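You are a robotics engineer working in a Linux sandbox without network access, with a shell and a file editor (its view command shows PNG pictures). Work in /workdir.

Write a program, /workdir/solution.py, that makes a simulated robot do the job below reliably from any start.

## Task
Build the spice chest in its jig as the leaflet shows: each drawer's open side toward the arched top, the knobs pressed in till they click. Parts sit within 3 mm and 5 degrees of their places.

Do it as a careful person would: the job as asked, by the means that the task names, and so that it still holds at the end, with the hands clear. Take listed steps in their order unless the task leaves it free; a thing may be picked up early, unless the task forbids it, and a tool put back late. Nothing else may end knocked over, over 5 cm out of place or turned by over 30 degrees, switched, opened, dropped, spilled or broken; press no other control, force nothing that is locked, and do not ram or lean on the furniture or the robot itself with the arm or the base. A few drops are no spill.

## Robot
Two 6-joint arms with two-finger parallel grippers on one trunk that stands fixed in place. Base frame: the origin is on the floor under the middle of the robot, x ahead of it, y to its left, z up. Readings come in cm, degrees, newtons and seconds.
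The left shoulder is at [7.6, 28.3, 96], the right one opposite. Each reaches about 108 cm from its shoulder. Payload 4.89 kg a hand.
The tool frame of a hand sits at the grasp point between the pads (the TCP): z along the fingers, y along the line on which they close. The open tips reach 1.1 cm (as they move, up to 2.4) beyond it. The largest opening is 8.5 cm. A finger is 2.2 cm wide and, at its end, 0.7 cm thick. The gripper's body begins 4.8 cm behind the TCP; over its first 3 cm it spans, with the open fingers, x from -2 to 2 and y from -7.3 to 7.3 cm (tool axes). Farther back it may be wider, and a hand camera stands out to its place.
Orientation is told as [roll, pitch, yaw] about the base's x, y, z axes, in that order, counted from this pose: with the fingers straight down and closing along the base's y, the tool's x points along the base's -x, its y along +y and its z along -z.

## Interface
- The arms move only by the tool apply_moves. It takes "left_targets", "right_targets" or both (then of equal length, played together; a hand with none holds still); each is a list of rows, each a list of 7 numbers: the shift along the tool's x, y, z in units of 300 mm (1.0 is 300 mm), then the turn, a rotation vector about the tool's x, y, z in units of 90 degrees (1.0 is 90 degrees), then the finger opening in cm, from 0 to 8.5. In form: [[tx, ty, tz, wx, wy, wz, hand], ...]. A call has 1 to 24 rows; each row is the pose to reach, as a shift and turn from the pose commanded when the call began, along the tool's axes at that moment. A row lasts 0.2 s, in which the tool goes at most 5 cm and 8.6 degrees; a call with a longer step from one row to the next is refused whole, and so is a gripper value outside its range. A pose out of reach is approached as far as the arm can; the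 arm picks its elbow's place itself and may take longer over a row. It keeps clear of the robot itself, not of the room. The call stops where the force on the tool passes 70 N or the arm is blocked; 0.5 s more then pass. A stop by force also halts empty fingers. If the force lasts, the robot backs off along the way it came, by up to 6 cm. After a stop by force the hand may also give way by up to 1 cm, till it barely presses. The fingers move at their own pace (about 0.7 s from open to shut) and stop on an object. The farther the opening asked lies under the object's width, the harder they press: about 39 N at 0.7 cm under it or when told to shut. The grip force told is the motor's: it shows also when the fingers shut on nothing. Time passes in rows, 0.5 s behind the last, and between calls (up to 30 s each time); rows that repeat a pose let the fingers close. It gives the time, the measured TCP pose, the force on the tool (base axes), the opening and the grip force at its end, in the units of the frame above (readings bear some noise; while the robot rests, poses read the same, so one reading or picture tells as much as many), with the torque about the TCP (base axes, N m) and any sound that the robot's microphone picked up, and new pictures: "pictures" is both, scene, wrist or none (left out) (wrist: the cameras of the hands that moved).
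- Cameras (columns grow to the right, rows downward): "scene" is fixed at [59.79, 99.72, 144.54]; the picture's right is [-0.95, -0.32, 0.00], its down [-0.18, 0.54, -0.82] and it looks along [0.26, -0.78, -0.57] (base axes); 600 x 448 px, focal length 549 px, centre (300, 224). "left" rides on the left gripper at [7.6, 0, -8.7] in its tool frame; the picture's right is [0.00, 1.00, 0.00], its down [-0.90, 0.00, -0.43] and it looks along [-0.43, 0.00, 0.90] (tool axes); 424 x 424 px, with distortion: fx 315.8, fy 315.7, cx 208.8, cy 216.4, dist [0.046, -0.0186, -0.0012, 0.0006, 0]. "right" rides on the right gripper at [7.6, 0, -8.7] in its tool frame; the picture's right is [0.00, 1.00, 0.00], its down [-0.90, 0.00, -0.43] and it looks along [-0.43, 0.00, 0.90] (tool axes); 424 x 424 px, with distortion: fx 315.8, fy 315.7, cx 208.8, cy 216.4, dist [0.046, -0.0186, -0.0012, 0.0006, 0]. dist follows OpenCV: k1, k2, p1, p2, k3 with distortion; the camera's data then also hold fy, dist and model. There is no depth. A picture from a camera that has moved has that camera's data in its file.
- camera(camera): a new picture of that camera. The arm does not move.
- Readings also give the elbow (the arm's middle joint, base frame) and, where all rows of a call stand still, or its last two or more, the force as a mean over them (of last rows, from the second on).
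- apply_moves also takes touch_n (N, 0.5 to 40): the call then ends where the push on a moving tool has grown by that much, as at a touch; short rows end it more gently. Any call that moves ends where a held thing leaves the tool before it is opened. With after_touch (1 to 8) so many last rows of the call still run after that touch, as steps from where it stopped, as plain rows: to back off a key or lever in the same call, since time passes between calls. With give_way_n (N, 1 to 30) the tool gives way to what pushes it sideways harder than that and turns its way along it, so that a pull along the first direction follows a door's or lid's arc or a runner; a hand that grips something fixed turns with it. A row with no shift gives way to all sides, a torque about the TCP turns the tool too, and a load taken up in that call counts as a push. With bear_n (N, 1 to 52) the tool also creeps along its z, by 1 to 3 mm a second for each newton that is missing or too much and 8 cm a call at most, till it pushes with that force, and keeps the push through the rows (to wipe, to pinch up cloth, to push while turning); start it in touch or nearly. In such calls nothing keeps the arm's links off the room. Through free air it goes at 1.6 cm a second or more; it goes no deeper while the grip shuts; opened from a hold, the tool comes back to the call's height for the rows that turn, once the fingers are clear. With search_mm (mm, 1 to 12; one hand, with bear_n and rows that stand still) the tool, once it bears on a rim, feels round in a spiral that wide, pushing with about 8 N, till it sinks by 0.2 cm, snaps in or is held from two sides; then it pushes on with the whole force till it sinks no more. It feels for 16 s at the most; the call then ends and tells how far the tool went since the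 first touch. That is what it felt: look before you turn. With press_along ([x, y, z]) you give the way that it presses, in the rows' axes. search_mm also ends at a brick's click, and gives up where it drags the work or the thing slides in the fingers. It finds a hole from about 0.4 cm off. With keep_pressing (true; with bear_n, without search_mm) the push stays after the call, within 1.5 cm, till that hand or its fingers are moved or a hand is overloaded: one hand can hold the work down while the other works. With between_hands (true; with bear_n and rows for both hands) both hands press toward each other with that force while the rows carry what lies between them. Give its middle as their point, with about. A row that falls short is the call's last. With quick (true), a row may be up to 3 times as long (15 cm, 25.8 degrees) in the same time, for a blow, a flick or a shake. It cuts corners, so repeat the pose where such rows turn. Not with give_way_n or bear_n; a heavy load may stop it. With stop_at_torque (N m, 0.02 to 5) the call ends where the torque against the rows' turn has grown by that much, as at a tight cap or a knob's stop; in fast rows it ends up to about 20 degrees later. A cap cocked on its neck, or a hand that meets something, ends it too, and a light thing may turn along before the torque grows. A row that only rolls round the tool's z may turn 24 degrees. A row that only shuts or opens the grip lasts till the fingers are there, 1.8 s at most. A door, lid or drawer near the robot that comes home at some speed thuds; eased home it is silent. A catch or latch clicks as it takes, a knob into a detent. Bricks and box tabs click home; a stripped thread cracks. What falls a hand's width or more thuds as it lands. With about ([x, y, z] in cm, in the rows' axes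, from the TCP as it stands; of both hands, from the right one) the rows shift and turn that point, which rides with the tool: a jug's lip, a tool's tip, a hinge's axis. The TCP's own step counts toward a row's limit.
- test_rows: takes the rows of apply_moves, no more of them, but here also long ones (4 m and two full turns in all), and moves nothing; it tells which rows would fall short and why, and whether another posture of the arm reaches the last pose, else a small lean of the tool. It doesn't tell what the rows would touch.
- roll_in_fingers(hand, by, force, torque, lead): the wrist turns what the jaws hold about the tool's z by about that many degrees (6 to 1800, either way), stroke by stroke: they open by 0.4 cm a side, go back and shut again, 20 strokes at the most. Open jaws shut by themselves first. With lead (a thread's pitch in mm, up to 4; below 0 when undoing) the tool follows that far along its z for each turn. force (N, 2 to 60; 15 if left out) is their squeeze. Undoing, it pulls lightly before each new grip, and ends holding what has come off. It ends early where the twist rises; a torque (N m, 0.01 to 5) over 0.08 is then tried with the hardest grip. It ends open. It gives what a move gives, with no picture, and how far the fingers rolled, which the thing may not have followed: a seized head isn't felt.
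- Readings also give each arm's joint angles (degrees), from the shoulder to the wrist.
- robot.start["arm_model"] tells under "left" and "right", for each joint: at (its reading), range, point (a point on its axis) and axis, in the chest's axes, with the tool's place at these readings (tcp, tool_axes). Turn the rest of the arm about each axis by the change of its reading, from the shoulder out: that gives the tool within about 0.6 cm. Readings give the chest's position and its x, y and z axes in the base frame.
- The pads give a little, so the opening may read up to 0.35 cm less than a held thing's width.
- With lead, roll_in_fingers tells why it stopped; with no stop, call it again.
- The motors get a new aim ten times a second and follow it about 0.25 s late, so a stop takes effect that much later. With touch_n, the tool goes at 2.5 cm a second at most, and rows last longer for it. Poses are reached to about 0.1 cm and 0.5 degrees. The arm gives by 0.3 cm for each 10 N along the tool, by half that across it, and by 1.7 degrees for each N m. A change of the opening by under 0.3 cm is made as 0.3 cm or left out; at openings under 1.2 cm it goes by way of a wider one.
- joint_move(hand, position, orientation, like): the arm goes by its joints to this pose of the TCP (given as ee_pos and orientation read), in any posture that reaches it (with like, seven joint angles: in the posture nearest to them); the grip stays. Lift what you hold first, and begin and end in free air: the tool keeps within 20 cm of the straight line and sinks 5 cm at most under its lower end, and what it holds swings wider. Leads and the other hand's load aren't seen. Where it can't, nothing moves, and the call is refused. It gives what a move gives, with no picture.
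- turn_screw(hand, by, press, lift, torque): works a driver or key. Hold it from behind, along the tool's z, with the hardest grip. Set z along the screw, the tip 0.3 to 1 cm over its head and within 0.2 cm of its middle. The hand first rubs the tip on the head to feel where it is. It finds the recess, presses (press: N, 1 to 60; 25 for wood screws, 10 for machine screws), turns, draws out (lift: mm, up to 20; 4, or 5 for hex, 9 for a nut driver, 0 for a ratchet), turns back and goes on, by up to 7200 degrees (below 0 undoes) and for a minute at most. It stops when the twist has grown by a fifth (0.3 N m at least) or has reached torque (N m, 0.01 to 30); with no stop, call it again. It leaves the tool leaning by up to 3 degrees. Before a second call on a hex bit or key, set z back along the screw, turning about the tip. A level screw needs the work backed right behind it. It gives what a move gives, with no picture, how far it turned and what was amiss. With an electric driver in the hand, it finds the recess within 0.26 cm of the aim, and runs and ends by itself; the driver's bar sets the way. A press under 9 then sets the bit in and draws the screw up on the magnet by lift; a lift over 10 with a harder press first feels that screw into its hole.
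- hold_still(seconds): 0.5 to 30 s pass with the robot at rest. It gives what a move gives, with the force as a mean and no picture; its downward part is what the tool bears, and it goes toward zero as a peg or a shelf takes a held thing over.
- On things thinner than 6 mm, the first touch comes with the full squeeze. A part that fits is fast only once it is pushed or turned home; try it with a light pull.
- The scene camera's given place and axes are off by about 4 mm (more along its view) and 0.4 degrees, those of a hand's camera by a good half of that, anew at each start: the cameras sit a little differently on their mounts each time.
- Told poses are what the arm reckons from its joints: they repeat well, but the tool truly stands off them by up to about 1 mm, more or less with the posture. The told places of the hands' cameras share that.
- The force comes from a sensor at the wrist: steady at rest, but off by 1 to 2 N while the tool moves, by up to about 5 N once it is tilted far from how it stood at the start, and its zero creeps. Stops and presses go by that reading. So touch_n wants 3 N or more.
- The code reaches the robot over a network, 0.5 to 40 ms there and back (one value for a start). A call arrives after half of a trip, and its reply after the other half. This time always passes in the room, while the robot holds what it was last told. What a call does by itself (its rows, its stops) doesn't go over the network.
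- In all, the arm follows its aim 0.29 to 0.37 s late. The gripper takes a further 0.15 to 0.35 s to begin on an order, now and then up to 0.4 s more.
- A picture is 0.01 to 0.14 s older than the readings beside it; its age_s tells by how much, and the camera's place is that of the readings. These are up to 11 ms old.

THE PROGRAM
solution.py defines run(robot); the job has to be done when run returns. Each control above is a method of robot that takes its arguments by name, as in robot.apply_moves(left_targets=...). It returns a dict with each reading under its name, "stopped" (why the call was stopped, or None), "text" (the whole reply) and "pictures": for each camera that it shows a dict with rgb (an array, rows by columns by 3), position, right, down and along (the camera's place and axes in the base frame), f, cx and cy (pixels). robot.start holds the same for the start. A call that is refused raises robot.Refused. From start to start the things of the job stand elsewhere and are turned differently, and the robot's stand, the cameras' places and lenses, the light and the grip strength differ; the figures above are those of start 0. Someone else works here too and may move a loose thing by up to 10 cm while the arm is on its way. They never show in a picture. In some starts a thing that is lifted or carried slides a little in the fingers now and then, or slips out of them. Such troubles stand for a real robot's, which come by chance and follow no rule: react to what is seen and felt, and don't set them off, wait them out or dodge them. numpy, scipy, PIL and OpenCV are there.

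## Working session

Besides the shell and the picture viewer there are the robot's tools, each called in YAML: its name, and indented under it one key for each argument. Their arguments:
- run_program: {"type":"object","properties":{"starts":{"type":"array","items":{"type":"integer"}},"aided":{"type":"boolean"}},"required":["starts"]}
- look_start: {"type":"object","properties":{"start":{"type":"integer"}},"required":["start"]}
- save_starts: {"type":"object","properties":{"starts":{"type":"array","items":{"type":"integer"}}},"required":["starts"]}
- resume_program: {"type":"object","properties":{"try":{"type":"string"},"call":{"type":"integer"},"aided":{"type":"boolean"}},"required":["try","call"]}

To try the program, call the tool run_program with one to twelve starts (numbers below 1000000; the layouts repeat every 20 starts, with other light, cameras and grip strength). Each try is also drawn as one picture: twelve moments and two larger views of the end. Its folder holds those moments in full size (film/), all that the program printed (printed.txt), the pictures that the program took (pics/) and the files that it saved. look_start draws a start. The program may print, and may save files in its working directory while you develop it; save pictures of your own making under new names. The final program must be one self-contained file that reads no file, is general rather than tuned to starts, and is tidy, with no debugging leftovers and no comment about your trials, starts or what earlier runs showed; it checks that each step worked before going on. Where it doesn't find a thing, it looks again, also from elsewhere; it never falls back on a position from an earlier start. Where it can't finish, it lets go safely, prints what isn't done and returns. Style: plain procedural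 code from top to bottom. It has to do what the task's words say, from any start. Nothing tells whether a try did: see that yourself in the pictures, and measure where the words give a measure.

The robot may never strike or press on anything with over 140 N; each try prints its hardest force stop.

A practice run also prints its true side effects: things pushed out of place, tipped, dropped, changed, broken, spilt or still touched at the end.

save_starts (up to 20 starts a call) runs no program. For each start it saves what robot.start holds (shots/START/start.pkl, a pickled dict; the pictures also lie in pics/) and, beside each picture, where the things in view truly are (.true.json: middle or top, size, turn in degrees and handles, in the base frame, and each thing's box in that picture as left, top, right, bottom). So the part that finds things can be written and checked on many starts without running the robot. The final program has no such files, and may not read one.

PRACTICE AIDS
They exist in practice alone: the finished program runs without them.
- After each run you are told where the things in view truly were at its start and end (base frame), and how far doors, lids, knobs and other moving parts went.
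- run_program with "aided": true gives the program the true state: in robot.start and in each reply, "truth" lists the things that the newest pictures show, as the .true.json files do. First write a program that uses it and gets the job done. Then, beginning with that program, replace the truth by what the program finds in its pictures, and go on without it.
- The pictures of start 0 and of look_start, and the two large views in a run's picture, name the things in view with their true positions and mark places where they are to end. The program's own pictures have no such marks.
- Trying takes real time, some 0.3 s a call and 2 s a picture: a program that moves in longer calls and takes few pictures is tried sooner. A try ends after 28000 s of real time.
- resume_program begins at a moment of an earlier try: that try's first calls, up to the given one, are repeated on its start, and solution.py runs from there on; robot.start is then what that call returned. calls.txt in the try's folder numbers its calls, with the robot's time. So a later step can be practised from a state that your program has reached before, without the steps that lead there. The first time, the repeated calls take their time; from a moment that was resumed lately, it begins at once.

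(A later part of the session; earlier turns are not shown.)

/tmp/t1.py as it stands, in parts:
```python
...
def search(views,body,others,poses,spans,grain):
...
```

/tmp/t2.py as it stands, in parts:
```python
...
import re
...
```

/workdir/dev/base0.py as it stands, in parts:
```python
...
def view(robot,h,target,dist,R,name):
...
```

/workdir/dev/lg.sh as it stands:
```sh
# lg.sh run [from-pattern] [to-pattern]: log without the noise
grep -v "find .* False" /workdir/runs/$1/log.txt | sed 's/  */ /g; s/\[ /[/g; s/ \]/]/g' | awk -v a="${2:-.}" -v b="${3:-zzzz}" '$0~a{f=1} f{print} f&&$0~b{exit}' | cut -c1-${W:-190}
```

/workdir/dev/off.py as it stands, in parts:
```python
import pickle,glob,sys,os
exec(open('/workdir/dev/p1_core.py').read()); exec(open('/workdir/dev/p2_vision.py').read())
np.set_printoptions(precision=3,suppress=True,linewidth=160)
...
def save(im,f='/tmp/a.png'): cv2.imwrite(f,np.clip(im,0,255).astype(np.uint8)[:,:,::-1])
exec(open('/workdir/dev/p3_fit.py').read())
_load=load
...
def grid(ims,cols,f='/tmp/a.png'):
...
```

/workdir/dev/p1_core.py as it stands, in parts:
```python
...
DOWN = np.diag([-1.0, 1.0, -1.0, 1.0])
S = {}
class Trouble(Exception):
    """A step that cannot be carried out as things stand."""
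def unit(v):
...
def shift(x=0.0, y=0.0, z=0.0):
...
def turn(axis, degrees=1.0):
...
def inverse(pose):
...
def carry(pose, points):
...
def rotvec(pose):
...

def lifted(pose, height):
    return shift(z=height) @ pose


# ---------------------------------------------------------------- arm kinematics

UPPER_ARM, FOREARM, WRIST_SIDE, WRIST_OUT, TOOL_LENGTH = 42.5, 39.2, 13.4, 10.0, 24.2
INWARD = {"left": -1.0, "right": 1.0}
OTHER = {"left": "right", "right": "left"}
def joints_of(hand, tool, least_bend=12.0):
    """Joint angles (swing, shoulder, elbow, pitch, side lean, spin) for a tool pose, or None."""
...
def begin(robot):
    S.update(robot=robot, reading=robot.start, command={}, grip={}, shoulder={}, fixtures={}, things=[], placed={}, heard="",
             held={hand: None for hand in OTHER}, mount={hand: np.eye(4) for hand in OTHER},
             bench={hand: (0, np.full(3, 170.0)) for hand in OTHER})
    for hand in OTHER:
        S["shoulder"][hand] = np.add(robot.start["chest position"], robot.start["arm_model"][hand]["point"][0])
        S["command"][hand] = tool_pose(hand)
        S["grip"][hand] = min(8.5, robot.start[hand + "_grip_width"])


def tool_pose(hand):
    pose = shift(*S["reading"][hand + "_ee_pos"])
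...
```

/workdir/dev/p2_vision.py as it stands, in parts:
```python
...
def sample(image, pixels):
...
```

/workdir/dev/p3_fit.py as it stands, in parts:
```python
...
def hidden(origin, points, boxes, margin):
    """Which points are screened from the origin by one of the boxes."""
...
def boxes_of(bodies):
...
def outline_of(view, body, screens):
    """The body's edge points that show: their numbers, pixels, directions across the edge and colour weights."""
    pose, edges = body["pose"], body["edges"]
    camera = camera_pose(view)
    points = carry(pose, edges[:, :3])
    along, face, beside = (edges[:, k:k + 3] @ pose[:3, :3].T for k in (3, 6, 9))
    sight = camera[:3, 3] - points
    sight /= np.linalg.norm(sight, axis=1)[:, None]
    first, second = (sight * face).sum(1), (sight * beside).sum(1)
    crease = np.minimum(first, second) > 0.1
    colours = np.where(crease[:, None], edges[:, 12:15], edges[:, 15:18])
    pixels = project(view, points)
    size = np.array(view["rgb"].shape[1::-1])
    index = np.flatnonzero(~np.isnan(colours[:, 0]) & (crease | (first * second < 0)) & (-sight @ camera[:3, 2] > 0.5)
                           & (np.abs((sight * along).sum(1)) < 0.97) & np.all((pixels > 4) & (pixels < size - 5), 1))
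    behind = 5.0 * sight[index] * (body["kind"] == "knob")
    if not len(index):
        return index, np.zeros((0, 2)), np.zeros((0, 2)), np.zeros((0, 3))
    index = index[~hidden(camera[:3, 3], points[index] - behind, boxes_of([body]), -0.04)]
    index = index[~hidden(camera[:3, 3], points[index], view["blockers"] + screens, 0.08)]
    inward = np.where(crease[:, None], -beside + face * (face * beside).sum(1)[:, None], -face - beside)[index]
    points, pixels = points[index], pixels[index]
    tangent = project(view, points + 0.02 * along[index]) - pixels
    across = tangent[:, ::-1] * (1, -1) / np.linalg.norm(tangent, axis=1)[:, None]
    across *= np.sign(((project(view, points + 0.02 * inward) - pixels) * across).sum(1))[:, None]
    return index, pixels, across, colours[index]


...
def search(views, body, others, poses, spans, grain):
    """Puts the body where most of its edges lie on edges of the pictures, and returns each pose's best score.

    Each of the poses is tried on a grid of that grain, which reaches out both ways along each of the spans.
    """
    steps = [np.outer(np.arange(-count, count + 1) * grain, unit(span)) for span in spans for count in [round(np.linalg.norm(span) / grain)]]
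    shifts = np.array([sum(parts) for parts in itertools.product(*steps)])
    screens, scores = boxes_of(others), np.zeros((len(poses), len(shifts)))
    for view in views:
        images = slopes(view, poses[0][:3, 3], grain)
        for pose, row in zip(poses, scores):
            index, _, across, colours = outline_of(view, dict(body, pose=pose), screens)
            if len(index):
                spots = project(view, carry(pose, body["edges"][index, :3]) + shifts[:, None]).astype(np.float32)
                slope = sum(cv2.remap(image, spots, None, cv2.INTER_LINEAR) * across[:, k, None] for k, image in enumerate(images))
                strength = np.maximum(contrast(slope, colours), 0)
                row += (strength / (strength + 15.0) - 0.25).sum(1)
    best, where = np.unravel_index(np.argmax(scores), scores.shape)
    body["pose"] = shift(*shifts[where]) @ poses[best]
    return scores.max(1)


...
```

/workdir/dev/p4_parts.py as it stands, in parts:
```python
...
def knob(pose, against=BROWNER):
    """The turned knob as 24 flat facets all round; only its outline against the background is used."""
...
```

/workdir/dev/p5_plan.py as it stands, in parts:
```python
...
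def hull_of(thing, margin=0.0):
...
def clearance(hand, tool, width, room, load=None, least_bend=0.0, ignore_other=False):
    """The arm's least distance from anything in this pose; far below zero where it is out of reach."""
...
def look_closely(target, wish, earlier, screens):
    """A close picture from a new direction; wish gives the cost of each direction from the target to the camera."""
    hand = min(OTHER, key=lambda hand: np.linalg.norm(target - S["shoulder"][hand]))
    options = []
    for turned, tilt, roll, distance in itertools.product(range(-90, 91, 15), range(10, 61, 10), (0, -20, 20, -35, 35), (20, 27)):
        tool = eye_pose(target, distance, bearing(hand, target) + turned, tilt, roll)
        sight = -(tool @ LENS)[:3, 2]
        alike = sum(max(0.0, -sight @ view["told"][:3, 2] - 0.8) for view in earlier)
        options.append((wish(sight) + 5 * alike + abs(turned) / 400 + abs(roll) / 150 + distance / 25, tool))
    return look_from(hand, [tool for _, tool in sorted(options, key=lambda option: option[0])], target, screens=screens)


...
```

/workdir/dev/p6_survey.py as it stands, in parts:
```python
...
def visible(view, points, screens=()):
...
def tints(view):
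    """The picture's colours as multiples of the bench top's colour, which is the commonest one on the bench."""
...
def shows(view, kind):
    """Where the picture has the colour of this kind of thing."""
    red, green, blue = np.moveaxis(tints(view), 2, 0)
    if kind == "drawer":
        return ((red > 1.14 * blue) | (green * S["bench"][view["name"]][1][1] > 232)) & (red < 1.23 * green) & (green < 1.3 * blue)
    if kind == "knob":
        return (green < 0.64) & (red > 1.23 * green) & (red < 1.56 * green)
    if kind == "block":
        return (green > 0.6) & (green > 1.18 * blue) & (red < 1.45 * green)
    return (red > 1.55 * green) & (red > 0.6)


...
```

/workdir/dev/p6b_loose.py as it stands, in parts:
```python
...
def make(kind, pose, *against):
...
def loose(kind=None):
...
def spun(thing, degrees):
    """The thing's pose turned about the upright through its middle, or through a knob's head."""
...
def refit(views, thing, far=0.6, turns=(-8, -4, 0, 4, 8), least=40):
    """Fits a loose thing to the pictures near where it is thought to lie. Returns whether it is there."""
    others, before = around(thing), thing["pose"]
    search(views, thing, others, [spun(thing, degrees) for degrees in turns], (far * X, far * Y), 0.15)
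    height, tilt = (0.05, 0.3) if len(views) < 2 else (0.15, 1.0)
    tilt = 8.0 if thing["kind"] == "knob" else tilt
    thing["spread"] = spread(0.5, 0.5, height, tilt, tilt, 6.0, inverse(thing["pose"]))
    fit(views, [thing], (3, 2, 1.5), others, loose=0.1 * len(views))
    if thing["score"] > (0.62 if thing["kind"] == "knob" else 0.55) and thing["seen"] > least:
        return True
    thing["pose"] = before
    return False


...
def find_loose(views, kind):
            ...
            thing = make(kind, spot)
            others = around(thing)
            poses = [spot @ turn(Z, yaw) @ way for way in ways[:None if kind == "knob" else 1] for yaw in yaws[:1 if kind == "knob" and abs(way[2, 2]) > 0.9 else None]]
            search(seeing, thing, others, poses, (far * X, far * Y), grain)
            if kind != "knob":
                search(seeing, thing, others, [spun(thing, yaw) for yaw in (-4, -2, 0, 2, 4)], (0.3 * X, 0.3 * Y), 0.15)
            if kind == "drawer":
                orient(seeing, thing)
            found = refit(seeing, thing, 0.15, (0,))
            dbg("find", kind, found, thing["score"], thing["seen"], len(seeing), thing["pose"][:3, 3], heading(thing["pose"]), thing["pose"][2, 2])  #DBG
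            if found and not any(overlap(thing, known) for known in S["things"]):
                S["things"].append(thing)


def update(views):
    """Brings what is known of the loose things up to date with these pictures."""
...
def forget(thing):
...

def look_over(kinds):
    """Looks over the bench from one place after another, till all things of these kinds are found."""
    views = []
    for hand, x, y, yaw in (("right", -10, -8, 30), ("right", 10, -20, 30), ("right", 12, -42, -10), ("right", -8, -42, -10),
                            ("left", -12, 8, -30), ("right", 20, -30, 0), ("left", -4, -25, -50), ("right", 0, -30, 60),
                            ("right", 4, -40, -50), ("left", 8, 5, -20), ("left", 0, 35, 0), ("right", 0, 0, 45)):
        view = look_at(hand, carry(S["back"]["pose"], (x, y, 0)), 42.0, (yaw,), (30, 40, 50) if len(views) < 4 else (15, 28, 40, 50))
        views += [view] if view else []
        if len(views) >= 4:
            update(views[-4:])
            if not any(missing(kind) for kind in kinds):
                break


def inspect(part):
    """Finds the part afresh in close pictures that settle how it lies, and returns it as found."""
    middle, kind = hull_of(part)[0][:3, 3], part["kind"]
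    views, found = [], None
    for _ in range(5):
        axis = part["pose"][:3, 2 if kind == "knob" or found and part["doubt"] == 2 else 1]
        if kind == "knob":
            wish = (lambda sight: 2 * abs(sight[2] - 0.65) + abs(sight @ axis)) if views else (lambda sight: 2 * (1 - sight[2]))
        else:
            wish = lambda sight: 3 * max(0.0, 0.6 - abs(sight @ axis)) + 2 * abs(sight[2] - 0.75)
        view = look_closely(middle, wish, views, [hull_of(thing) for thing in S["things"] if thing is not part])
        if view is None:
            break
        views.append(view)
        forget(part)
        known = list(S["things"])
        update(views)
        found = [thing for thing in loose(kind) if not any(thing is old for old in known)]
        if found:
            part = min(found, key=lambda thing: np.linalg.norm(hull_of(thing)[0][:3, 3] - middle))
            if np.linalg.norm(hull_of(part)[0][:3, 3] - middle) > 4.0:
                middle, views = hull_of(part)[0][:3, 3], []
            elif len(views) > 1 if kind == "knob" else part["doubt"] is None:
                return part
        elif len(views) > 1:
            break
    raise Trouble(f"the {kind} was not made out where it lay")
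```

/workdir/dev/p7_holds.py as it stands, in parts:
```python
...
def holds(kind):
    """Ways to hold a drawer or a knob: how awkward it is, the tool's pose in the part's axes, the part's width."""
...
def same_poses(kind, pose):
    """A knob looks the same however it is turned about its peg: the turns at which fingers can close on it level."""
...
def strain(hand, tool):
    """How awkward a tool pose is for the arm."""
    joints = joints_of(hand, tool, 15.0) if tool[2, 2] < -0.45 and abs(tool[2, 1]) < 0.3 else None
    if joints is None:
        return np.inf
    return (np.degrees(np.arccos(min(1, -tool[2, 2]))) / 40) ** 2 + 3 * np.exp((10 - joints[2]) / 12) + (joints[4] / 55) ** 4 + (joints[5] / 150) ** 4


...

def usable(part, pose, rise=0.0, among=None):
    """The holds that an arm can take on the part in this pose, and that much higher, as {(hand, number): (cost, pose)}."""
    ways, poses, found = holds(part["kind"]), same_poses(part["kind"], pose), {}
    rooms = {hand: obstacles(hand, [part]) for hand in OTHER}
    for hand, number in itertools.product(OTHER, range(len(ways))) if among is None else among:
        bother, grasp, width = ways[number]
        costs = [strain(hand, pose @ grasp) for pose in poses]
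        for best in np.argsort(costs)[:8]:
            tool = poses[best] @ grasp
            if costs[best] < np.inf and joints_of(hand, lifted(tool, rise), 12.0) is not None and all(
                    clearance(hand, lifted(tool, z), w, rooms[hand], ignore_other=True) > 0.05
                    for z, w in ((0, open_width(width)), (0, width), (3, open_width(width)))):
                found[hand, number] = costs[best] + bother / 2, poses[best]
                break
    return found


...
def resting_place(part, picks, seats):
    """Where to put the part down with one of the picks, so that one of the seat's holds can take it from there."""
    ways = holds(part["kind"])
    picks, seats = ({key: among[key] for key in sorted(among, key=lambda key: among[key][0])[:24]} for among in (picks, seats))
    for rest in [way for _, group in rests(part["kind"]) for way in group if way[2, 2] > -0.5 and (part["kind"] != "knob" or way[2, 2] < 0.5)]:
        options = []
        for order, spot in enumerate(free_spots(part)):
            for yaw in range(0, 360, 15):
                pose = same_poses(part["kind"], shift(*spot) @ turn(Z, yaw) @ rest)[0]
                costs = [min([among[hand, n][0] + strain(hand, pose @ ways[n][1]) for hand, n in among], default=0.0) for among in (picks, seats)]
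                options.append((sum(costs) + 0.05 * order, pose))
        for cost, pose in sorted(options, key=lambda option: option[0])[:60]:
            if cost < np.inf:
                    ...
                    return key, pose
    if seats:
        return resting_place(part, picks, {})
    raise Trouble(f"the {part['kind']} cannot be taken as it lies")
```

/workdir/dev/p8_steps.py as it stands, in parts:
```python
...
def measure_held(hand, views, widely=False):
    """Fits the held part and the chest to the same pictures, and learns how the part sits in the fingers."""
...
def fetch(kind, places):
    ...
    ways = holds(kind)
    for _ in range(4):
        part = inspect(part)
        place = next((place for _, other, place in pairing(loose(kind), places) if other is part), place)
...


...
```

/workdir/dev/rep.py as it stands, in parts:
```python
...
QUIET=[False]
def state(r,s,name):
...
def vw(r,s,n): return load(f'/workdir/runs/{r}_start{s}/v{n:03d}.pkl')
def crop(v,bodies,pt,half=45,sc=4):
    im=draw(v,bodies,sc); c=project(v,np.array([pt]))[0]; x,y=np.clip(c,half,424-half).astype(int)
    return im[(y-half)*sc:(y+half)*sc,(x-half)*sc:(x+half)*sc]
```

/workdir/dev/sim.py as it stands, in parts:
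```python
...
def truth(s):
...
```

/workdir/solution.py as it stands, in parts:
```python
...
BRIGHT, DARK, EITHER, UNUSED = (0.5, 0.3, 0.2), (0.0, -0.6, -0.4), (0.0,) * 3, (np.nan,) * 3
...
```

View /tmp/a.png

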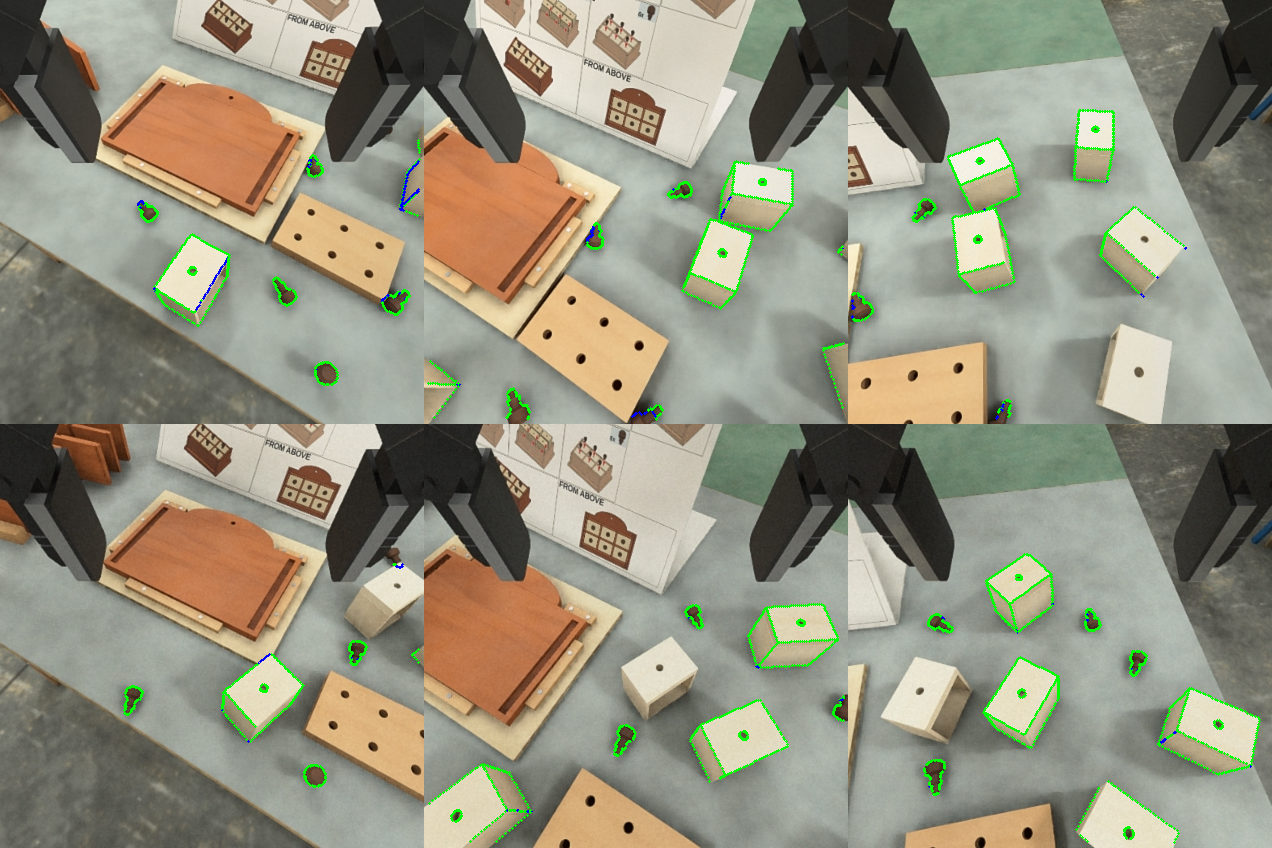

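```bash
cd /workdir/dev; cat > /tmp/t4.py <<'E'
exec(open('/workdir/dev/rep.py').read())
import re
np.set_printoptions(precision=2)
rng=np.random.default_rng(0)
for r,s in [('023',k) for k in (40,41,42,45,46,48,49,50)]+[('022',k) for k in (43,44,47)]:
    state(r,s,'survey'); QUIET[0]=True
    log=open(f'/workdir/runs/{r}_start{s}/log.txt').read()
    last=int(re.search(r'p(\d+) CHECKPOINT survey',log)[1]); first=int(re.search(r'p(\d+) find',log)[1])-3
    vs=[vw(r,s,n) for n in range(first,first+4)]
    T=[t for t in truth(s%20) if t['name']=='spice drawer']
    top=[];bench=[]
    for v in vs:
        for t in T:
            P=carry(shift(*t['centre'][:2],81.2)@turn(Z,t['yaw']),[(x,y,0) for x in(-2,2) for y in(-1.2,1.2)])
            seen,px=visible(v,P)
            top+=list(sample(tints(v),px[seen]))
        P=np.c_[rng.uniform(63,100,600),rng.uniform(-40,-10,600)+0,np.full(600,74)]
        seen,px=visible(v,P,[(a,b+.7) for a,b in [hull_of(t) for t in S['things']]+[b for n,b in S['fixtures'].items() if n!='bench']])
        bench+=list(sample(tints(v),px[seen]))
    top=np.array(top);bench=np.array(bench)
    f=lambda a,q:(np.percentile(a[:,0]/a[:,2],q),np.percentile(a[:,0],q))
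    print(s,S['bench']['right'][1].round(),'top r/b, r',*f(top,[3,20,50]),'bench',*f(bench,[50,90,97]))
E
python3 /tmp/t4.py
```

```text
40 [143. 150. 146.] top r/b, r [1.14 1.17 1.21] [1.47 1.52 1.55] bench [1.   1.02 1.04] [0.99 1.13 1.16]
41 [147. 152. 146.] top r/b, r [1.15 1.16 1.21] [1.55 1.56 1.62] bench [1.   1.02 1.05] [1.07 1.14 1.15]
42 [147. 154. 150.] top r/b, r [1.22 1.24 1.26] [1.54 1.57 1.59] bench [1.   1.03 1.04] [1.04 1.17 1.2 ]
45 [175. 184. 174.] top r/b, r [1.09 1.14 1.17] [1.41 1.44 1.46] bench [1.   1.03 1.05] [0.99 1.12 1.15]
46 [179. 189. 182.] top r/b, r [1.05 1.13 1.21] [1.39 1.43 1.45] bench [1.   1.02 1.02] [0.97 1.06 1.08]
48 [174. 178. 165.] top r/b, r [1.13 1.16 1.23] [1.37 1.39 1.43] bench [1.   1.04 1.05] [0.96 1.03 1.05]
49 [169. 176. 167.] top r/b, r [1.05 1.06 1.1 ] [1.37 1.38 1.41] bench [1.   1.02 1.03] [1.   1.07 1.11]
50 [158. 164. 155.] top r/b, r [1.08 1.1  1.16] [1.44 1.46 1.5 ] bench [1.   1.02 1.04] [1.01 1.14 1.17]
43 [178. 187. 182.] top r/b, r [1.08 1.13 1.17] [1.37 1.4  1.44] bench [1.   1.01 1.02] [1.   1.04 1.06]
44 [172. 182. 166.] top r/b, r [0.97 1.03 1.07] [1.36 1.38 1.45] bench [1.   1.03 1.04] [1.02 1.17 1.2 ]
47 [163. 167. 157.] top r/b, r [1.   1.07 1.11] [1.46 1.51 1.54] bench [1.   1.02 1.04] [1.05 1.17 1.21]
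```

```bash
cd /workdir/dev; python3 - <<'E'
s=open('p6_survey.py').read()
s=s.replace("""        return ((red > 1.14 * blue) | (green * S["bench"][view["name"]][1][1] > 232)) & (red < 1.23 * green) & (green < 1.3 * blue)
""","""        light = red > min(1.27, 235 / S["bench"][view["name"]][1][0])
        return (light | (red > 1.12 * blue)) & (red < 1.23 * green) & (green < 1.3 * blue)
""")
open('p6_survey.py','w').write(s)
s=open('p6b_loose.py').read()
s=s.replace("""            found = refit(seeing, thing, 0.15, (0,))
""","""            found = refit(seeing, thing, 0.15, (0,), 40 if kind == "knob" else 100)
""")
open('p6b_loose.py','w').write(s)
E
python3 /tmp/t2.py | sed 's/, /,/g; s/None/N/g; s/(0\.[0-3],0,N,1)/ok/g' | cut -c1-200
```

```text
40 4 [0,0,0] 11s [ok,ok,ok,(0.1,180,1,1),(0.0,0,1,1),ok] [(105,-8,0.0),(64,18,0.1),(99,-7,0.0),(63,14,0.1),(61,-2,1.0),(74,-18,0.4)]
41 4 [0,0,0] 12s [(0.1,180,1,1),ok,ok,(0.2,180,1,1),(0.1,0,1,1),ok] [(72,-8,0.3),(88,-36,0.0),(95,-35,0.0),(86,-23,0.3),(90,-26,0.0),(91,-23,0.0)]
42 4 [0,0,0] 11s [ok,ok,ok,(0.1,1,N,1),ok,(0.2,0,1,1)] [(65,-14,0.3),(68,4,0.3),(89,-49,-0.1),(71,-19,0.1),(98,-30,0.1),(101,-45,0.1)]
45 4 [0,0,0] 11s [ok,ok,ok,ok,ok,ok] [(99,-17,0.3),(62,-9,-1.0),(71,-36,0.2),(76,-42,0.0),(70,-10,0.1),(71,-15,-0.0)]
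46 4 [0,0,0] 11s [(0.1,1,N,1),ok,ok,ok,(0.2,1,N,1),ok] [(73,-16,0.1),(85,-28,0.4),(66,-33,0.3),(73,-32,0.1),(88,-13,0.3),(103,-25,-0.0)]
48 4 [0,0,0] 11s [ok,ok,(0.2,-1,1,1),ok,ok,(0.1,-180,1,1)] [(63,9,-0.0),(61,-20,0.2),(85,-40,-0.0),(69,3,0.3),(71,-19,0.3),(66,-5,0.2)]
49 4 [0,0,0] 11s [ok,(0.1,-180,1,1),ok,(0.2,0,1,1),(0.2,-179,1,1),(0.2,180,1,1)] [(89,-12,0.0),(71,5,0.2),(75,-26,0.0),(102,-18,-0.1),(69,-15,0.1),(64,-21,1.0)]
50 6 [0,0,0] 12s [ok,(0.1,-1,N,1),ok,ok,ok,ok] [(98,-30,0.1),(92,-35,-0.0),(63,13,0.2),(103,-9,0.3),(83,-9,0.0),(65,-9,1.0)]
43 4 [0,0,1] 10s [ok,ok,ok,ok,ok,ok] [(70,-1,0.1),(77,-46,0.3),(90,-33,-0.1),(94,-39,-0.1),(62,-24,1.0)]
44 6 [0,0,0] 13s [ok,ok,ok,ok,(0.3,0,1,1),ok] [(79,-15,0.3),(97,-15,-0.2),(87,-46,-0.1),(66,-33,0.3),(86,-12,0.3),(82,-44,0.3)]
47 6 [0,0,0] 13s [ok,ok,(0.1,180,1,1),ok,ok,(0.0,0,1,1)] [(100,-40,0.3),(89,-46,0.3),(62,-31,0.1),(66,-38,0.2),(66,-23,0.1),(68,-29,0.1)]
```

```bash
cd /workdir/dev; sh lg.sh 023_start45 "CHECKPOINT 14" | grep -v "find\|pairing" | head -24 | cut -c1-170; cat > /tmp/t5.py <<'E'
exec(open('/workdir/dev/rep.py').read())
state('023',45,'14')
ims=[]
for n in (150,151,152):
    v=vw('023',45,n); k=[knob(p,DARK) for kk,p in v['p']['things'] if kk=='knob']
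    k=min(k,key=lambda k:np.linalg.norm(k['pose'][:3,3]-v['p']['tools']['right'][:3,3]))
    ims.append(crop(v,[k],k['pose'][:3,3],50,4))
grid(ims,3)
E
python3 /tmp/t5.py
```

```text
806s p147 CHECKPOINT 14
816s p149 plan knob right [75.74 -42.03 75.03] tilt 44.27 45.00 camera up 0.71 2.00 via None [-2.85 0.]
823s p150 before pick knob right 0.91 53.00 [0.03 0.01 -0.01] [5.48 -3.47 -0.42]
828s p150 gripped 1.95 [0.69 -0.08 1.05] [0.06 0.14 0.01] [-0.01 0.04 -0.01]
832s p150 lifted None 1.95 [0.63 0.23 0.28]
840s p152 held 0.38 106.00 [-0.03 -0.01 -0.39] [0. -11.74 0.] (0.60 0.90 1.00 0.90 0.80 0.90 1.00 1.00 1.00 0.00 1.00 1.00 1.00 1.00 0.00)
840s p152 TROUBLE the knob in the fingers was not made out None
851s p154 held 0.39 108.00 [-0.05 -0. 0.15] [0.01 -2.87 0.] (0.50 0.90 1.00 0.90 0.80 0.80 0.80 0.60 1.00 0.00 1.00 1.00 1.00 1.00 1.00)
851s p154 TROUBLE the knob in the fingers was not made out None
862s p156 held 0.36 109.00 [0.05 0.04 0.02] [-0. 1.08 -0.] (0.50 0.90 0.90 0.90 0.80 0.80 0.90 0.50 1.00 0.00 1.00 1.00 1.00 1.00 1.00)
862s p156 TROUBLE the knob in the fingers was not made out None
874s p158 held 0.36 121.00 [-0.11 0.1 0.07] [0.01 -3.4 0.] (0.50 0.90 0.90 0.90 0.80 0.80 0.80 0.50 1.00 0.00 1.00 1.00 1.00 1.00 1.00)
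874s p158 TROUBLE the knob in the fingers was not made out None
885s p160 held 0.41 114.00 [0.11 -0.01 0.07] [0.01 4.1 0.] (0.50 0.90 1.00 0.80 0.80 0.80 0.80 0.20 1.00 0.00 1.00 1.00 1.00 1.00 1.00)
887s p162 held 0.37 109.00 [0.15 -0. -0.09] [-0.01 -2.21 -0.] (0.20 0.90 0.90 0.90 0.80 1.00 0.80 0.80 1.00 1.00 1.00 0.00 1.00 1.00 0.00)
887s p162 TROUBLE the knob in the fingers was not made out None
898s p164 held 0.39 112.00 [-0.1 0.01 0.06] [0.02 2.94 0.] (0.50 0.90 1.00 0.80 0.80 0.80 0.80 1.00 1.00 0.00 1.00 1.00 1.00 1.00 1.00)
898s p164 TROUBLE the knob in the fingers was not made out None
898s p164 CRASH Trouble('the knob in the fingers was not made out')
```

View /tmp/a.png

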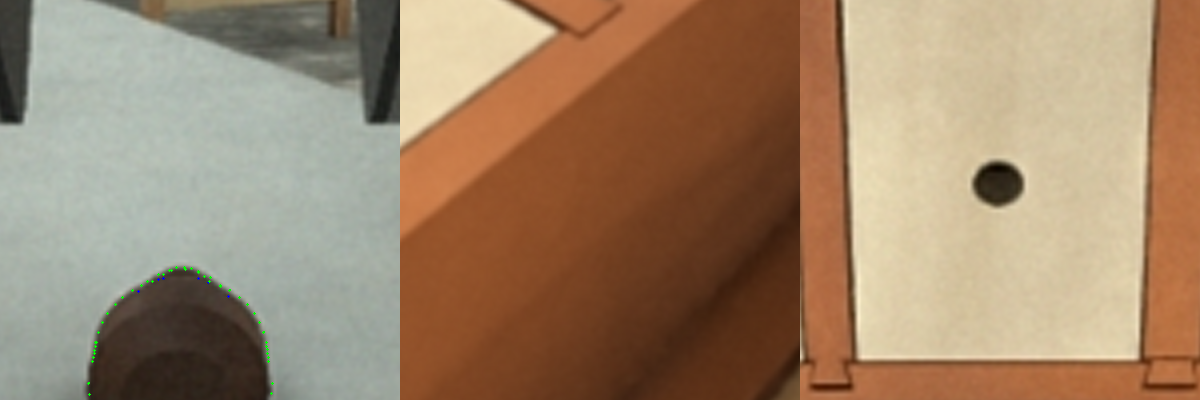

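```bash
cd /workdir/dev; sed -i 's/c=project(v,np.array(\[pt\]))\[0\]; x,y/c=423-project(v,np.array([pt]))[0]; x,y/' rep.py; sed -i 's/(150,151,152)/(150,151,152,153,154,163)/' /tmp/t5.py; python3 /tmp/t5.py
```

```text
(no output)
```

View /tmp/a.png

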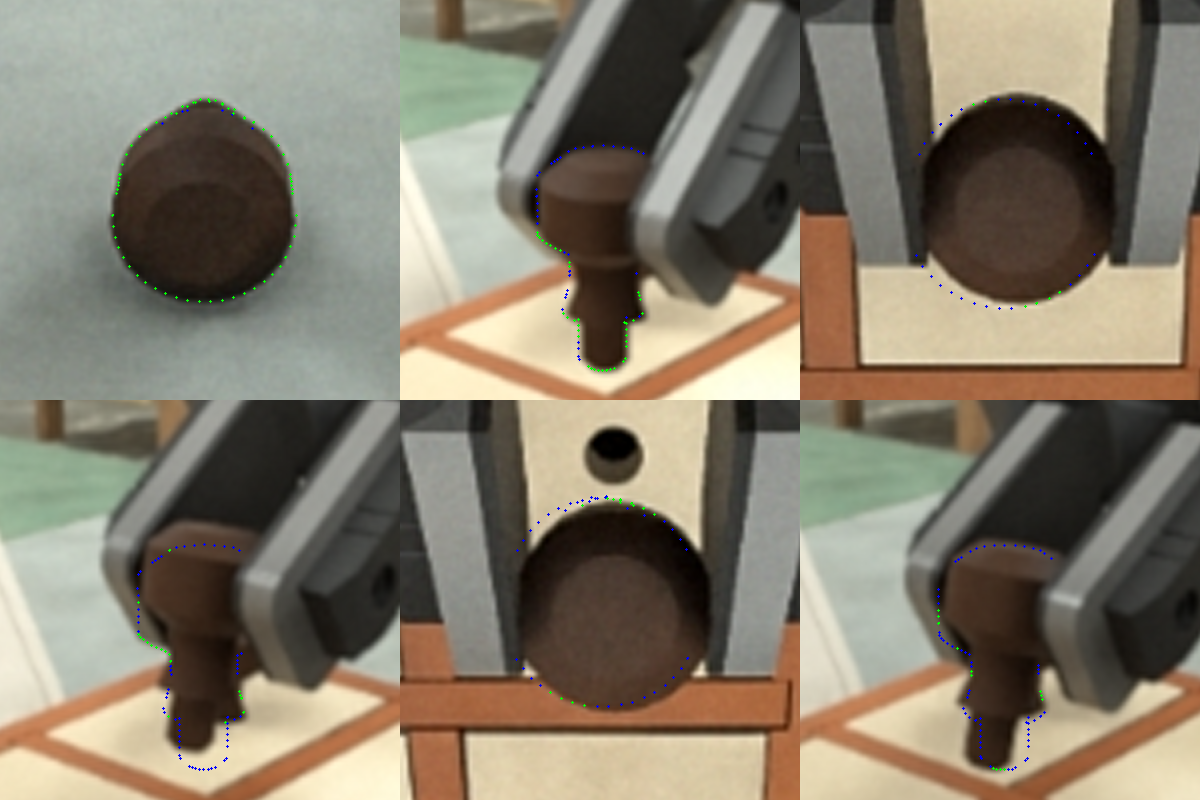

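```bash
cd /workdir/dev; cat >> rep.py <<'E'
def pose_reading(v):
    r={}
    for h in OTHER:
        T=v['p']['tools'][h]; r[h+'_ee_pos']=T[:3,3]; r[h+'_orientation']=Rotation.from_matrix((T@DOWN)[:3,:3]).as_euler('xyz',degrees=True); r[h+'_grip_width']=v['p']['open'][h]
        S['command'][h]=T; S['grip'][h]=v['p']['open'][h]
    S['reading']=r
def held_from(v,kind,hand,against):
    T=v['p']['tools'][hand]
    p=min([p for k,p in v['p']['things'] if k==kind],key=lambda p:np.linalg.norm(p[:3,3]-T[:3,3]))
    part=make(kind,p,against); part['grasp']=inverse(p)@T; S['held'][hand]=part; return part
E
cat > /tmp/t5.py <<'E'
exec(open('/workdir/dev/rep.py').read())
state('023',45,'14')
vs=[vw('023',45,n) for n in (151,152)]
pose_reading(vs[1]); part=held_from(vs[1],'knob','right',DARK)
_s=search
ims=[]
def search(views,body,others,poses,spans,grain):
    p0=body['pose']
    for v in views:
        r=_s([v],body,others,poses,spans,grain); print(r.reshape(13,4).T.round(0),(inverse(p0)@body['pose'])[:3,3]); 
    r=_s(views,body,others,poses,spans,grain); print(r.reshape(13,4).T.round(0),(inverse(p0)@body['pose'])[:3,3]); 
    ims.extend(crop(v,[body],body['pose'][:3,3],50,3) for v in views)
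    return r
try: measure_held('right',vs,True)
except Trouble as e: print(e)
ims.extend(crop(v,[part],part['pose'][:3,3],50,3) for v in vs)
grid(ims,4)
E
python3 /tmp/t5.py
```

```text
[[ 6. 13. 25. 27. 35. 36. 31. 29. 23. 15. 10.  8.  8.]
 [ 5.  8. 17. 25. 28. 32. 31. 29. 26. 22. 19. 11. 13.]
 [ 7.  8. 13. 17. 20. 22. 23. 25. 22. 22. 19. 13. 12.]
 [ 7.  8. 10. 14. 16. 15. 13. 17. 17. 17. 16. 15. 14.]] [-0.178  0.     0.024]
[[17. 21. 23. 28. 24. 18. 19. 18. 18. 18. 18. 17. 21.]
 [18. 21. 25. 29. 24. 19. 19. 18. 18. 18. 18. 18. 23.]
 [19. 22. 24. 29. 24. 19. 18. 17. 17. 16. 18. 18. 24.]
 [19. 22. 25. 27. 24. 17. 17. 15. 16. 16. 18. 18. 25.]] [-0.114 -0.001 -0.655]
[[18. 28. 35. 46. 49. 48. 49. 43. 31. 28. 25. 24. 26.]
 [22. 27. 37. 50. 50. 49. 50. 43. 27. 19. 22. 24. 27.]
 [23. 29. 38. 46. 44. 37. 36. 32. 26. 24. 21. 20. 26.]
 [23. 25. 31. 34. 29. 26. 30. 27. 26. 25. 22. 21. 29.]] [-0.049 -0.001 -0.383]
held 0.59 132.00 [-0.042 -0.049 -0.378] [  0.007 -11.885   0.003] (0.60 1.00 1.00 0.90 0.80 0.90 1.00 1.00 1.00 0.00 1.00 1.00 1.00 1.00 0.00)
```

View /tmp/a.png

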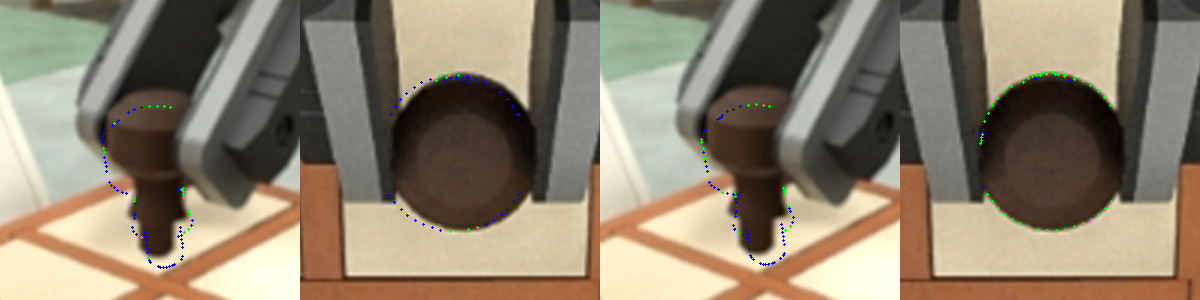

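```bash
cd /workdir/dev; cat > /tmp/t6.py <<'E'
exec(open('/workdir/dev/rep.py').read())
import re
ims=[];out=[]
for r,s in [('023',k) for k in (40,41,42,45,46,50)]+[('022',44)]:
    log=open(f'/workdir/runs/{r}_start{s}/log.txt').read().split('\n')
    cp=None;hand=None;first=False
    for l in log:
        w=l.split()
        if len(w)<4: continue
        if w[2]=='CHECKPOINT': cp=w[3]
        if w[2]=='plan': hand=w[4]; kind=w[3]; first=True
        if w[2]=='held' and hand and kind=='knob' and first:
            first=False; n=int(w[1][1:]); state(r,s,cp); QUIET[0]=True
            vs=[vw(r,s,k) for k in (n-1,n)]
            pose_reading(vs[1]); part=held_from(vs[1],'knob',hand,DARK); p0=part['pose']
            try: measure_held(hand,vs,True)
            except Trouble as e: pass
            d=inverse(p0)@part['pose']
            print(s,n,w[3],'->',round(part['score'],2),part['seen'],d[:3,3].round(2),rotvec(d)[1].round(1))
            ims.append(crop(vs[0],[part],part['pose'][:3,3],36,2))
grid(ims,8)
E
python3 - <<'E'
s=open('p3_fit.py').read()
s=s.replace("""    behind = 5.0 * sight[index] * (body["kind"] == "knob")
    if not len(index):
        return index, np.zeros((0, 2)), np.zeros((0, 2)), np.zeros((0, 3))
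    index = index[~hidden(camera[:3, 3], points[index] - behind, boxes_of([body]), -0.04)]
    index = index[~hidden(camera[:3, 3], points[index], view["blockers"] + screens, 0.08)]
""","""    beyond = points - 5.0 * sight * (body["kind"] == "knob")
    for ends, boxes, margin in ((beyond, boxes_of([body]), -0.04), (beyond, view["blockers"], 0.08), (points, screens, 0.08)):
        index = index[~hidden(camera[:3, 3], ends[index], boxes, margin)]
""")
s=s.replace("""                row += (strength / (strength + 15.0) - 0.25).sum(1)
""","""                sight = unit(carry(inverse(pose), view["told"][:3, 3]))
                row += (strength / (strength + 15.0) - 0.25) @ np.linalg.norm(np.cross(body["edges"][index, 3:6], sight), axis=1)
""")
open('p3_fit.py','w').write(s)
E
python3 /tmp/t6.py
```

```text
40 144 0.86 -> 0.99 86.0 [ 0.11 -0.04  0.02] -1.1
40 154 0.76 -> 0.98 87.0 [ 0.04 -0.09  0.16] -0.9
40 166 0.84 -> 0.94 87.0 [ 0.04 -0.05  0.01] -1.0
41 144 1.00 -> 1.0 95.0 [-0.01 -0.02  0.1 ] 0.5
41 153 1.00 -> 1.0 78.0 [ 0.19 -0.04  0.02] -0.3
41 162 1.00 -> 1.0 80.0 [0.02 0.02 0.03] 1.1
41 171 0.92 -> 0.97 111.0 [-0.03  0.    0.03] 0.1
41 183 0.91 -> 0.98 106.0 [ 0.05 -0.04  0.06] 1.8
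41 192 0.64 -> 0.97 78.0 [0.02 0.05 0.12] -2.6
42 149 0.89 -> 0.95 79.0 [-0.04  0.06 -0.04] 1.2
42 168 0.66 -> 0.99 80.0 [0.09 0.04 0.07] 0.5
42 177 0.59 -> 0.99 80.0 [-0.01 -0.05  0.14] 0.0
42 195 0.86 -> 0.95 99.0 [0.06 0.08 0.21] -0.8
42 210 0.66 -> 0.93 84.0 [ 0.12  0.03 -0.04] -6.8
45 143 0.96 -> 0.96 78.0 [ 0.1   0.08 -0.09] 0.8
45 152 0.38 -> 0.63 99.0 [-0.04 -0.06 -0.37] -11.9
46 144 0.58 -> 0.92 77.0 [0.03 0.03 0.15] -2.8
46 153 0.66 -> 0.91 109.0 [ 0.02  0.02 -0.08] -1.5
46 168 0.71 -> 0.98 104.0 [ 0.14  0.01 -0.1 ] 1.8
50 144 0.89 -> 1.0 101.0 [-0.15 -0.1   0.03] -2.1
50 153 0.53 -> 0.96 72.0 [-0.14  0.08  0.2 ] -1.1
50 165 0.77 -> 1.0 87.0 [-0.03 -0.11  0.13] -1.7
50 177 0.90 -> 1.0 97.0 [-0.04 -0.14 -0.06] -0.4
50 189 0.81 -> 0.96 95.0 [-0.06 -0.14  0.12] -1.7
44 149 0.84 -> 0.98 97.0 [ 0.12 -0.1   0.13] 2.2
44 160 0.83 -> 0.96 99.0 [ 0.23 -0.06  0.33] 3.1
44 170 0.93 -> 0.98 88.0 [-0.13 -0.04  0.05] -0.4
```

View /tmp/a.png

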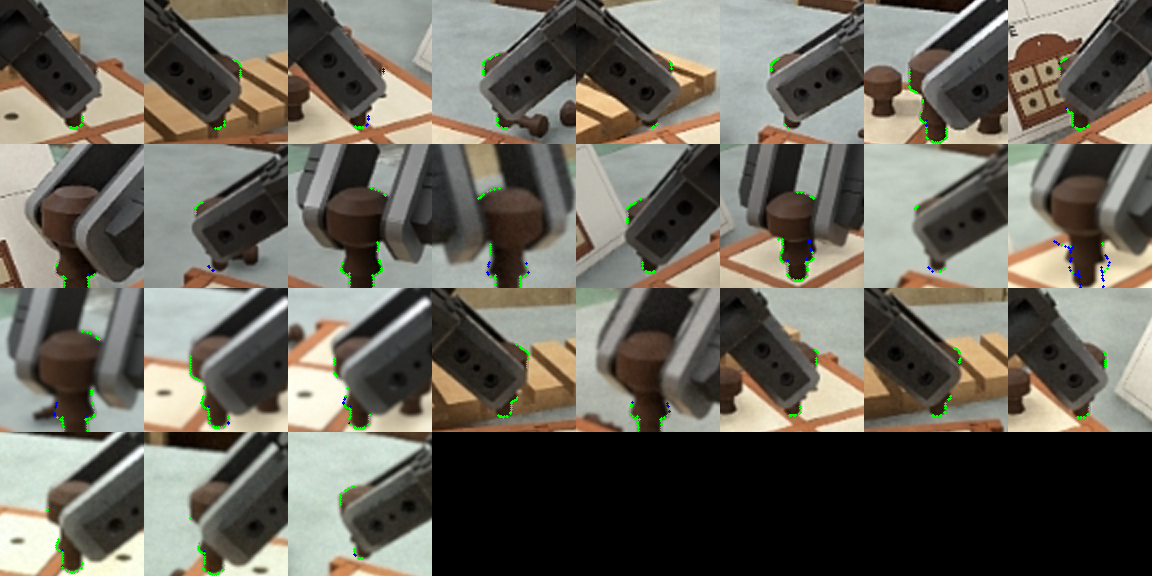

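```bash
cd /workdir/dev; cat > /tmp/t5.py <<'E'
exec(open('/workdir/dev/rep.py').read())
state('023',45,'14')
vs=[vw('023',45,n) for n in (151,152)]
pose_reading(vs[1]); part=held_from(vs[1],'knob','right',DARK)
p0=part['pose']; ims=[]
for t in (0,-5,-10,-15,10):
    part['pose']=p0@turn(Y,t)
    idx,px,_,_=outline_of(vs[1],part,[])
    import collections
    print(t,len(idx),sorted(collections.Counter(part['edges'][idx,2].round(2).tolist()).items()), unit(carry(inverse(part['pose']),vs[1]['told'][:3,3])))
E
python3 /tmp/t5.py
```

```text
0 32 [(-0.4, 16), (0.4, 16)] [ 0.194 -0.008  0.981]
-5 32 [(-0.4, 16), (0.4, 16)] [ 0.278 -0.008  0.96 ]
-10 41 [(-2.38, 5), (-1.6, 4), (-0.4, 16), (0.4, 16)] [ 0.361 -0.008  0.933]
-15 47 [(-2.38, 10), (-1.6, 9), (-0.4, 12), (0.4, 16)] [ 0.441 -0.008  0.898]
10 30 [(0.4, 30)] [ 0.02  -0.008  1.   ]
```

```bash
cd /workdir/dev; mkdir -p old/c3; cp p*_*.py old/c3/; python3 - <<'E'
def rep(f,*pairs):
    s=open(f).read()
    for a,b in pairs:
        assert s.count(a)==1,(f,a,s.count(a))
        s=s.replace(a,b)
    open(f,'w').write(s)

rep('p1_core.py',
('''    S.update(robot=robot, reading=robot.start, command={}, grip={}, shoulder={}, fixtures={}, things=[], placed={}, heard="",
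             held=''','''    S.update(robot=robot, reading=robot.start, command={}, grip={}, shoulder={}, fixtures={}, things=[], placed={}, lost=[],
             views=[], heard="", mishaps=0, dice=np.random.default_rng(0),
             held='''),
('''            S["command"][hand] = tool_pose(hand)
            return S["reading"]["stopped"]
''','''            S["command"][hand] = tool_pose(hand)
            if "left the tool" in (S["reading"]["stopped"] or ""):
                raise Trouble("a part slipped out of the fingers")
            return S["reading"]["stopped"]
'''),
('''def lifted(pose, height):
    return shift(z=height) @ pose
''','''def lifted(pose, height):
    return shift(z=height) @ pose


def upward(tool):
    """The steepest way up that runs along the pads."""
    return unit(Z - tool[2, 1] * tool[:3, 1])
'''))

rep('p5_plan.py',
('(0, -20, 20, -35, 35), (20, 27)):','(0, -20, 20, -35, 35), (20, 27, 36)):'),
('''        options.append((wish(sight) + 5 * alike + abs(turned) / 400 + abs(roll) / 150 + distance / 25, tool))
''','''        change = 0.3 * S["mishaps"] * S["dice"].random()
        options.append((wish(sight) + 5 * alike + change + abs(turned) / 400 + abs(roll) / 150 + distance / 25, tool))
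'''))

rep('p6b_loose.py',
('''    if thing["score"] > (0.62 if thing["kind"] == "knob" else 0.55) and thing["seen"] > least:''',
 '''    if thing["score"] > 0.57 and thing["seen"] > least:'''),
('''    for _ in range(5):
        axis''','''    for _ in range(4):
        axis'''),
('''        elif len(views) > 1:
            break
    raise Trouble(f"the {kind} was not made out where it lay")''','''        elif len(views) > 1:
            break
    if not found:
        lose(part)
        raise Trouble(f"the {kind} was not made out where it lay")
    return part'''),
('''def look_over(kinds):''','''def lose(part):
    forget(part)
    S["lost"].append(part)


def look_over(kinds):'''))

rep('p7_holds.py',
('''joints_of(hand, tool, 15.0) if tool[2, 2] < -0.45 and abs(tool[2, 1]) < 0.3 else None''','''joints_of(hand, tool, 15.0) if tool[2, 2] < -0.45 else None'''),
('''def usable(part, pose, rise=0.0, among=None):
    """The holds that an arm can take on the part in this pose, and that much higher, as {(hand, number): (cost, pose)}."""
    ways, poses, found = holds(part["kind"]), same_poses(part["kind"], pose), {}
''','''def rough_holds(part):
    """Holds askew to the part as it lies, which will do to move it to a better spot."""
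    ways, standard = [], holds(part["kind"])
    lying = same_poses(part["kind"], part["pose"])[0]
    for skew in (*range(-75, 0, 15), *range(15, 91, 15)):
        askew = inverse(lying) @ spun(dict(part, pose=lying), skew)
        for bother, grasp, width in standard:
            if (lying @ askew @ grasp)[2, 2] < -0.45:
                points = carry(inverse(askew @ grasp), part["edges"][:, :3])
                between = points[(np.abs(points[:, 0]) < 1.4) & (points[:, 2] < 3.0), 1]
                if np.ptp(between) < 7.8:
                    middle = shift(y=(between.max() + between.min()) / 2)
                    ways.append((bother + 2 * abs(np.sin(np.radians(2 * skew))), askew @ grasp @ middle, np.ptp(between)))
    return ways


def usable(part, pose, rise=0.0, among=None, ways=None):
    """The holds that an arm can take on the part in this pose, and that much higher, as {(hand, number): (cost, pose)}."""
    poses, found = same_poses(part["kind"], pose)[:1 if ways else None], {}
    ways = ways or holds(part["kind"])
'''),
('''clearance(hand, lifted(tool, z), w, rooms[hand], ignore_other=True) > 0.05''','''clearance(hand, shift(*z * upward(tool)) @ tool, w, rooms[hand], ignore_other=True) > 0.05'''),
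('''    if seats:
        return resting_place(part, picks, {})
    raise Trouble(f"the {part['kind']} cannot be taken as it lies")
''','''    return resting_place(part, picks, {}) if seats else (None, None)
'''))
E
cat > /tmp/t7.py <<'E'
exec(open('/workdir/dev/rep.py').read())
for r,s,cp in (('023',40,'16'),('023',46,'16'),('023',49,'11'),('023',48,'12')):
    state(r,s,cp); QUIET[0]=True
    for t in loose():
        if t['kind'] in('knob','drawer'):
            t.update(make(t['kind'],t['pose']))
            t0=time.time(); p=usable(t,t['pose']); 
            line_=f"{s} {t['kind']} {t['pose'][:3,3].round(1)} {len(p)}"
            if len(p)<3:
                ways=rough_holds(t); q=usable(t,t['pose'],ways=ways)
                line_+=f' rough {len(ways)} {len(q)}'
                for k in sorted(q,key=lambda k:q[k][0])[:2]:
                    T=q[k][1]@ways[k[1]][1]; line_+=f' | {k[0]} {q[k][0]:.1f} w{ways[k[1]][2]:.1f} tilt {np.degrees(np.arccos(-T[2,2])):.0f}'
            print(line_,f'{time.time()-t0:.1f}s')
k=knob(shift(80,-30,74.7)@turn(Y,180)); S['things']=[t for t in S['things'] if 'place' in t]+[k]; print('on head',len(usable(k,k['pose'])))
E
python3 /tmp/t7.py
```

```text
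40 knob [105.1  -7.6  75. ] 0 rough 1122 8 | right 3.3 w2.9 tilt 47 | right 3.7 w2.7 tilt 39 0.1s
46 knob [ 73.2 -15.9  75. ] 0 rough 1122 12 | right 0.7 w3.3 tilt 7 | right 0.9 w3.3 tilt 15 0.8s
46 knob [103.4 -25.4  74.9] 9 0.0s
46 knob [ 72.3 -32.2  77.2] 4 0.1s
49 drawer [105.7 -42.3  81.2] 6 0.0s
49 drawer [110.3  10.2  75.1] 0 rough 348 0 0.1s
49 knob [ 88.5 -11.4  75. ] 0 rough 1122 21 | right 1.3 w3.1 tilt 7 | right 1.4 w3.1 tilt 0 0.5s
49 knob [70.6  5.5 75. ] 56 0.1s
49 knob [ 74.6 -25.9  75. ] 0 rough 1122 28 | right 0.2 w3.2 tilt 1 | right 0.2 w3.2 tilt 6 0.7s
49 knob [101.6 -18.1  74.9] 2 rough 1122 56 | right 1.1 w3.2 tilt 29 | right 1.3 w3.2 tilt 37 0.2s
49 knob [ 69.4 -15.2  75. ] 67 0.1s
49 knob [ 63.9 -21.4  76.4] 108 0.2s
48 drawer [104.8 -18.5  81.2] 4 0.0s
48 knob [62.6  9.5 75. ] 74 0.1s
48 knob [ 61.2 -20.4  75. ] 86 0.1s
48 knob [69.3  2.6 75.1] 78 0.1s
48 knob [ 71.3 -18.8  75.1] 66 0.1s
48 knob [66.1 -5.5 75. ] 45 0.1s
on head 0
```

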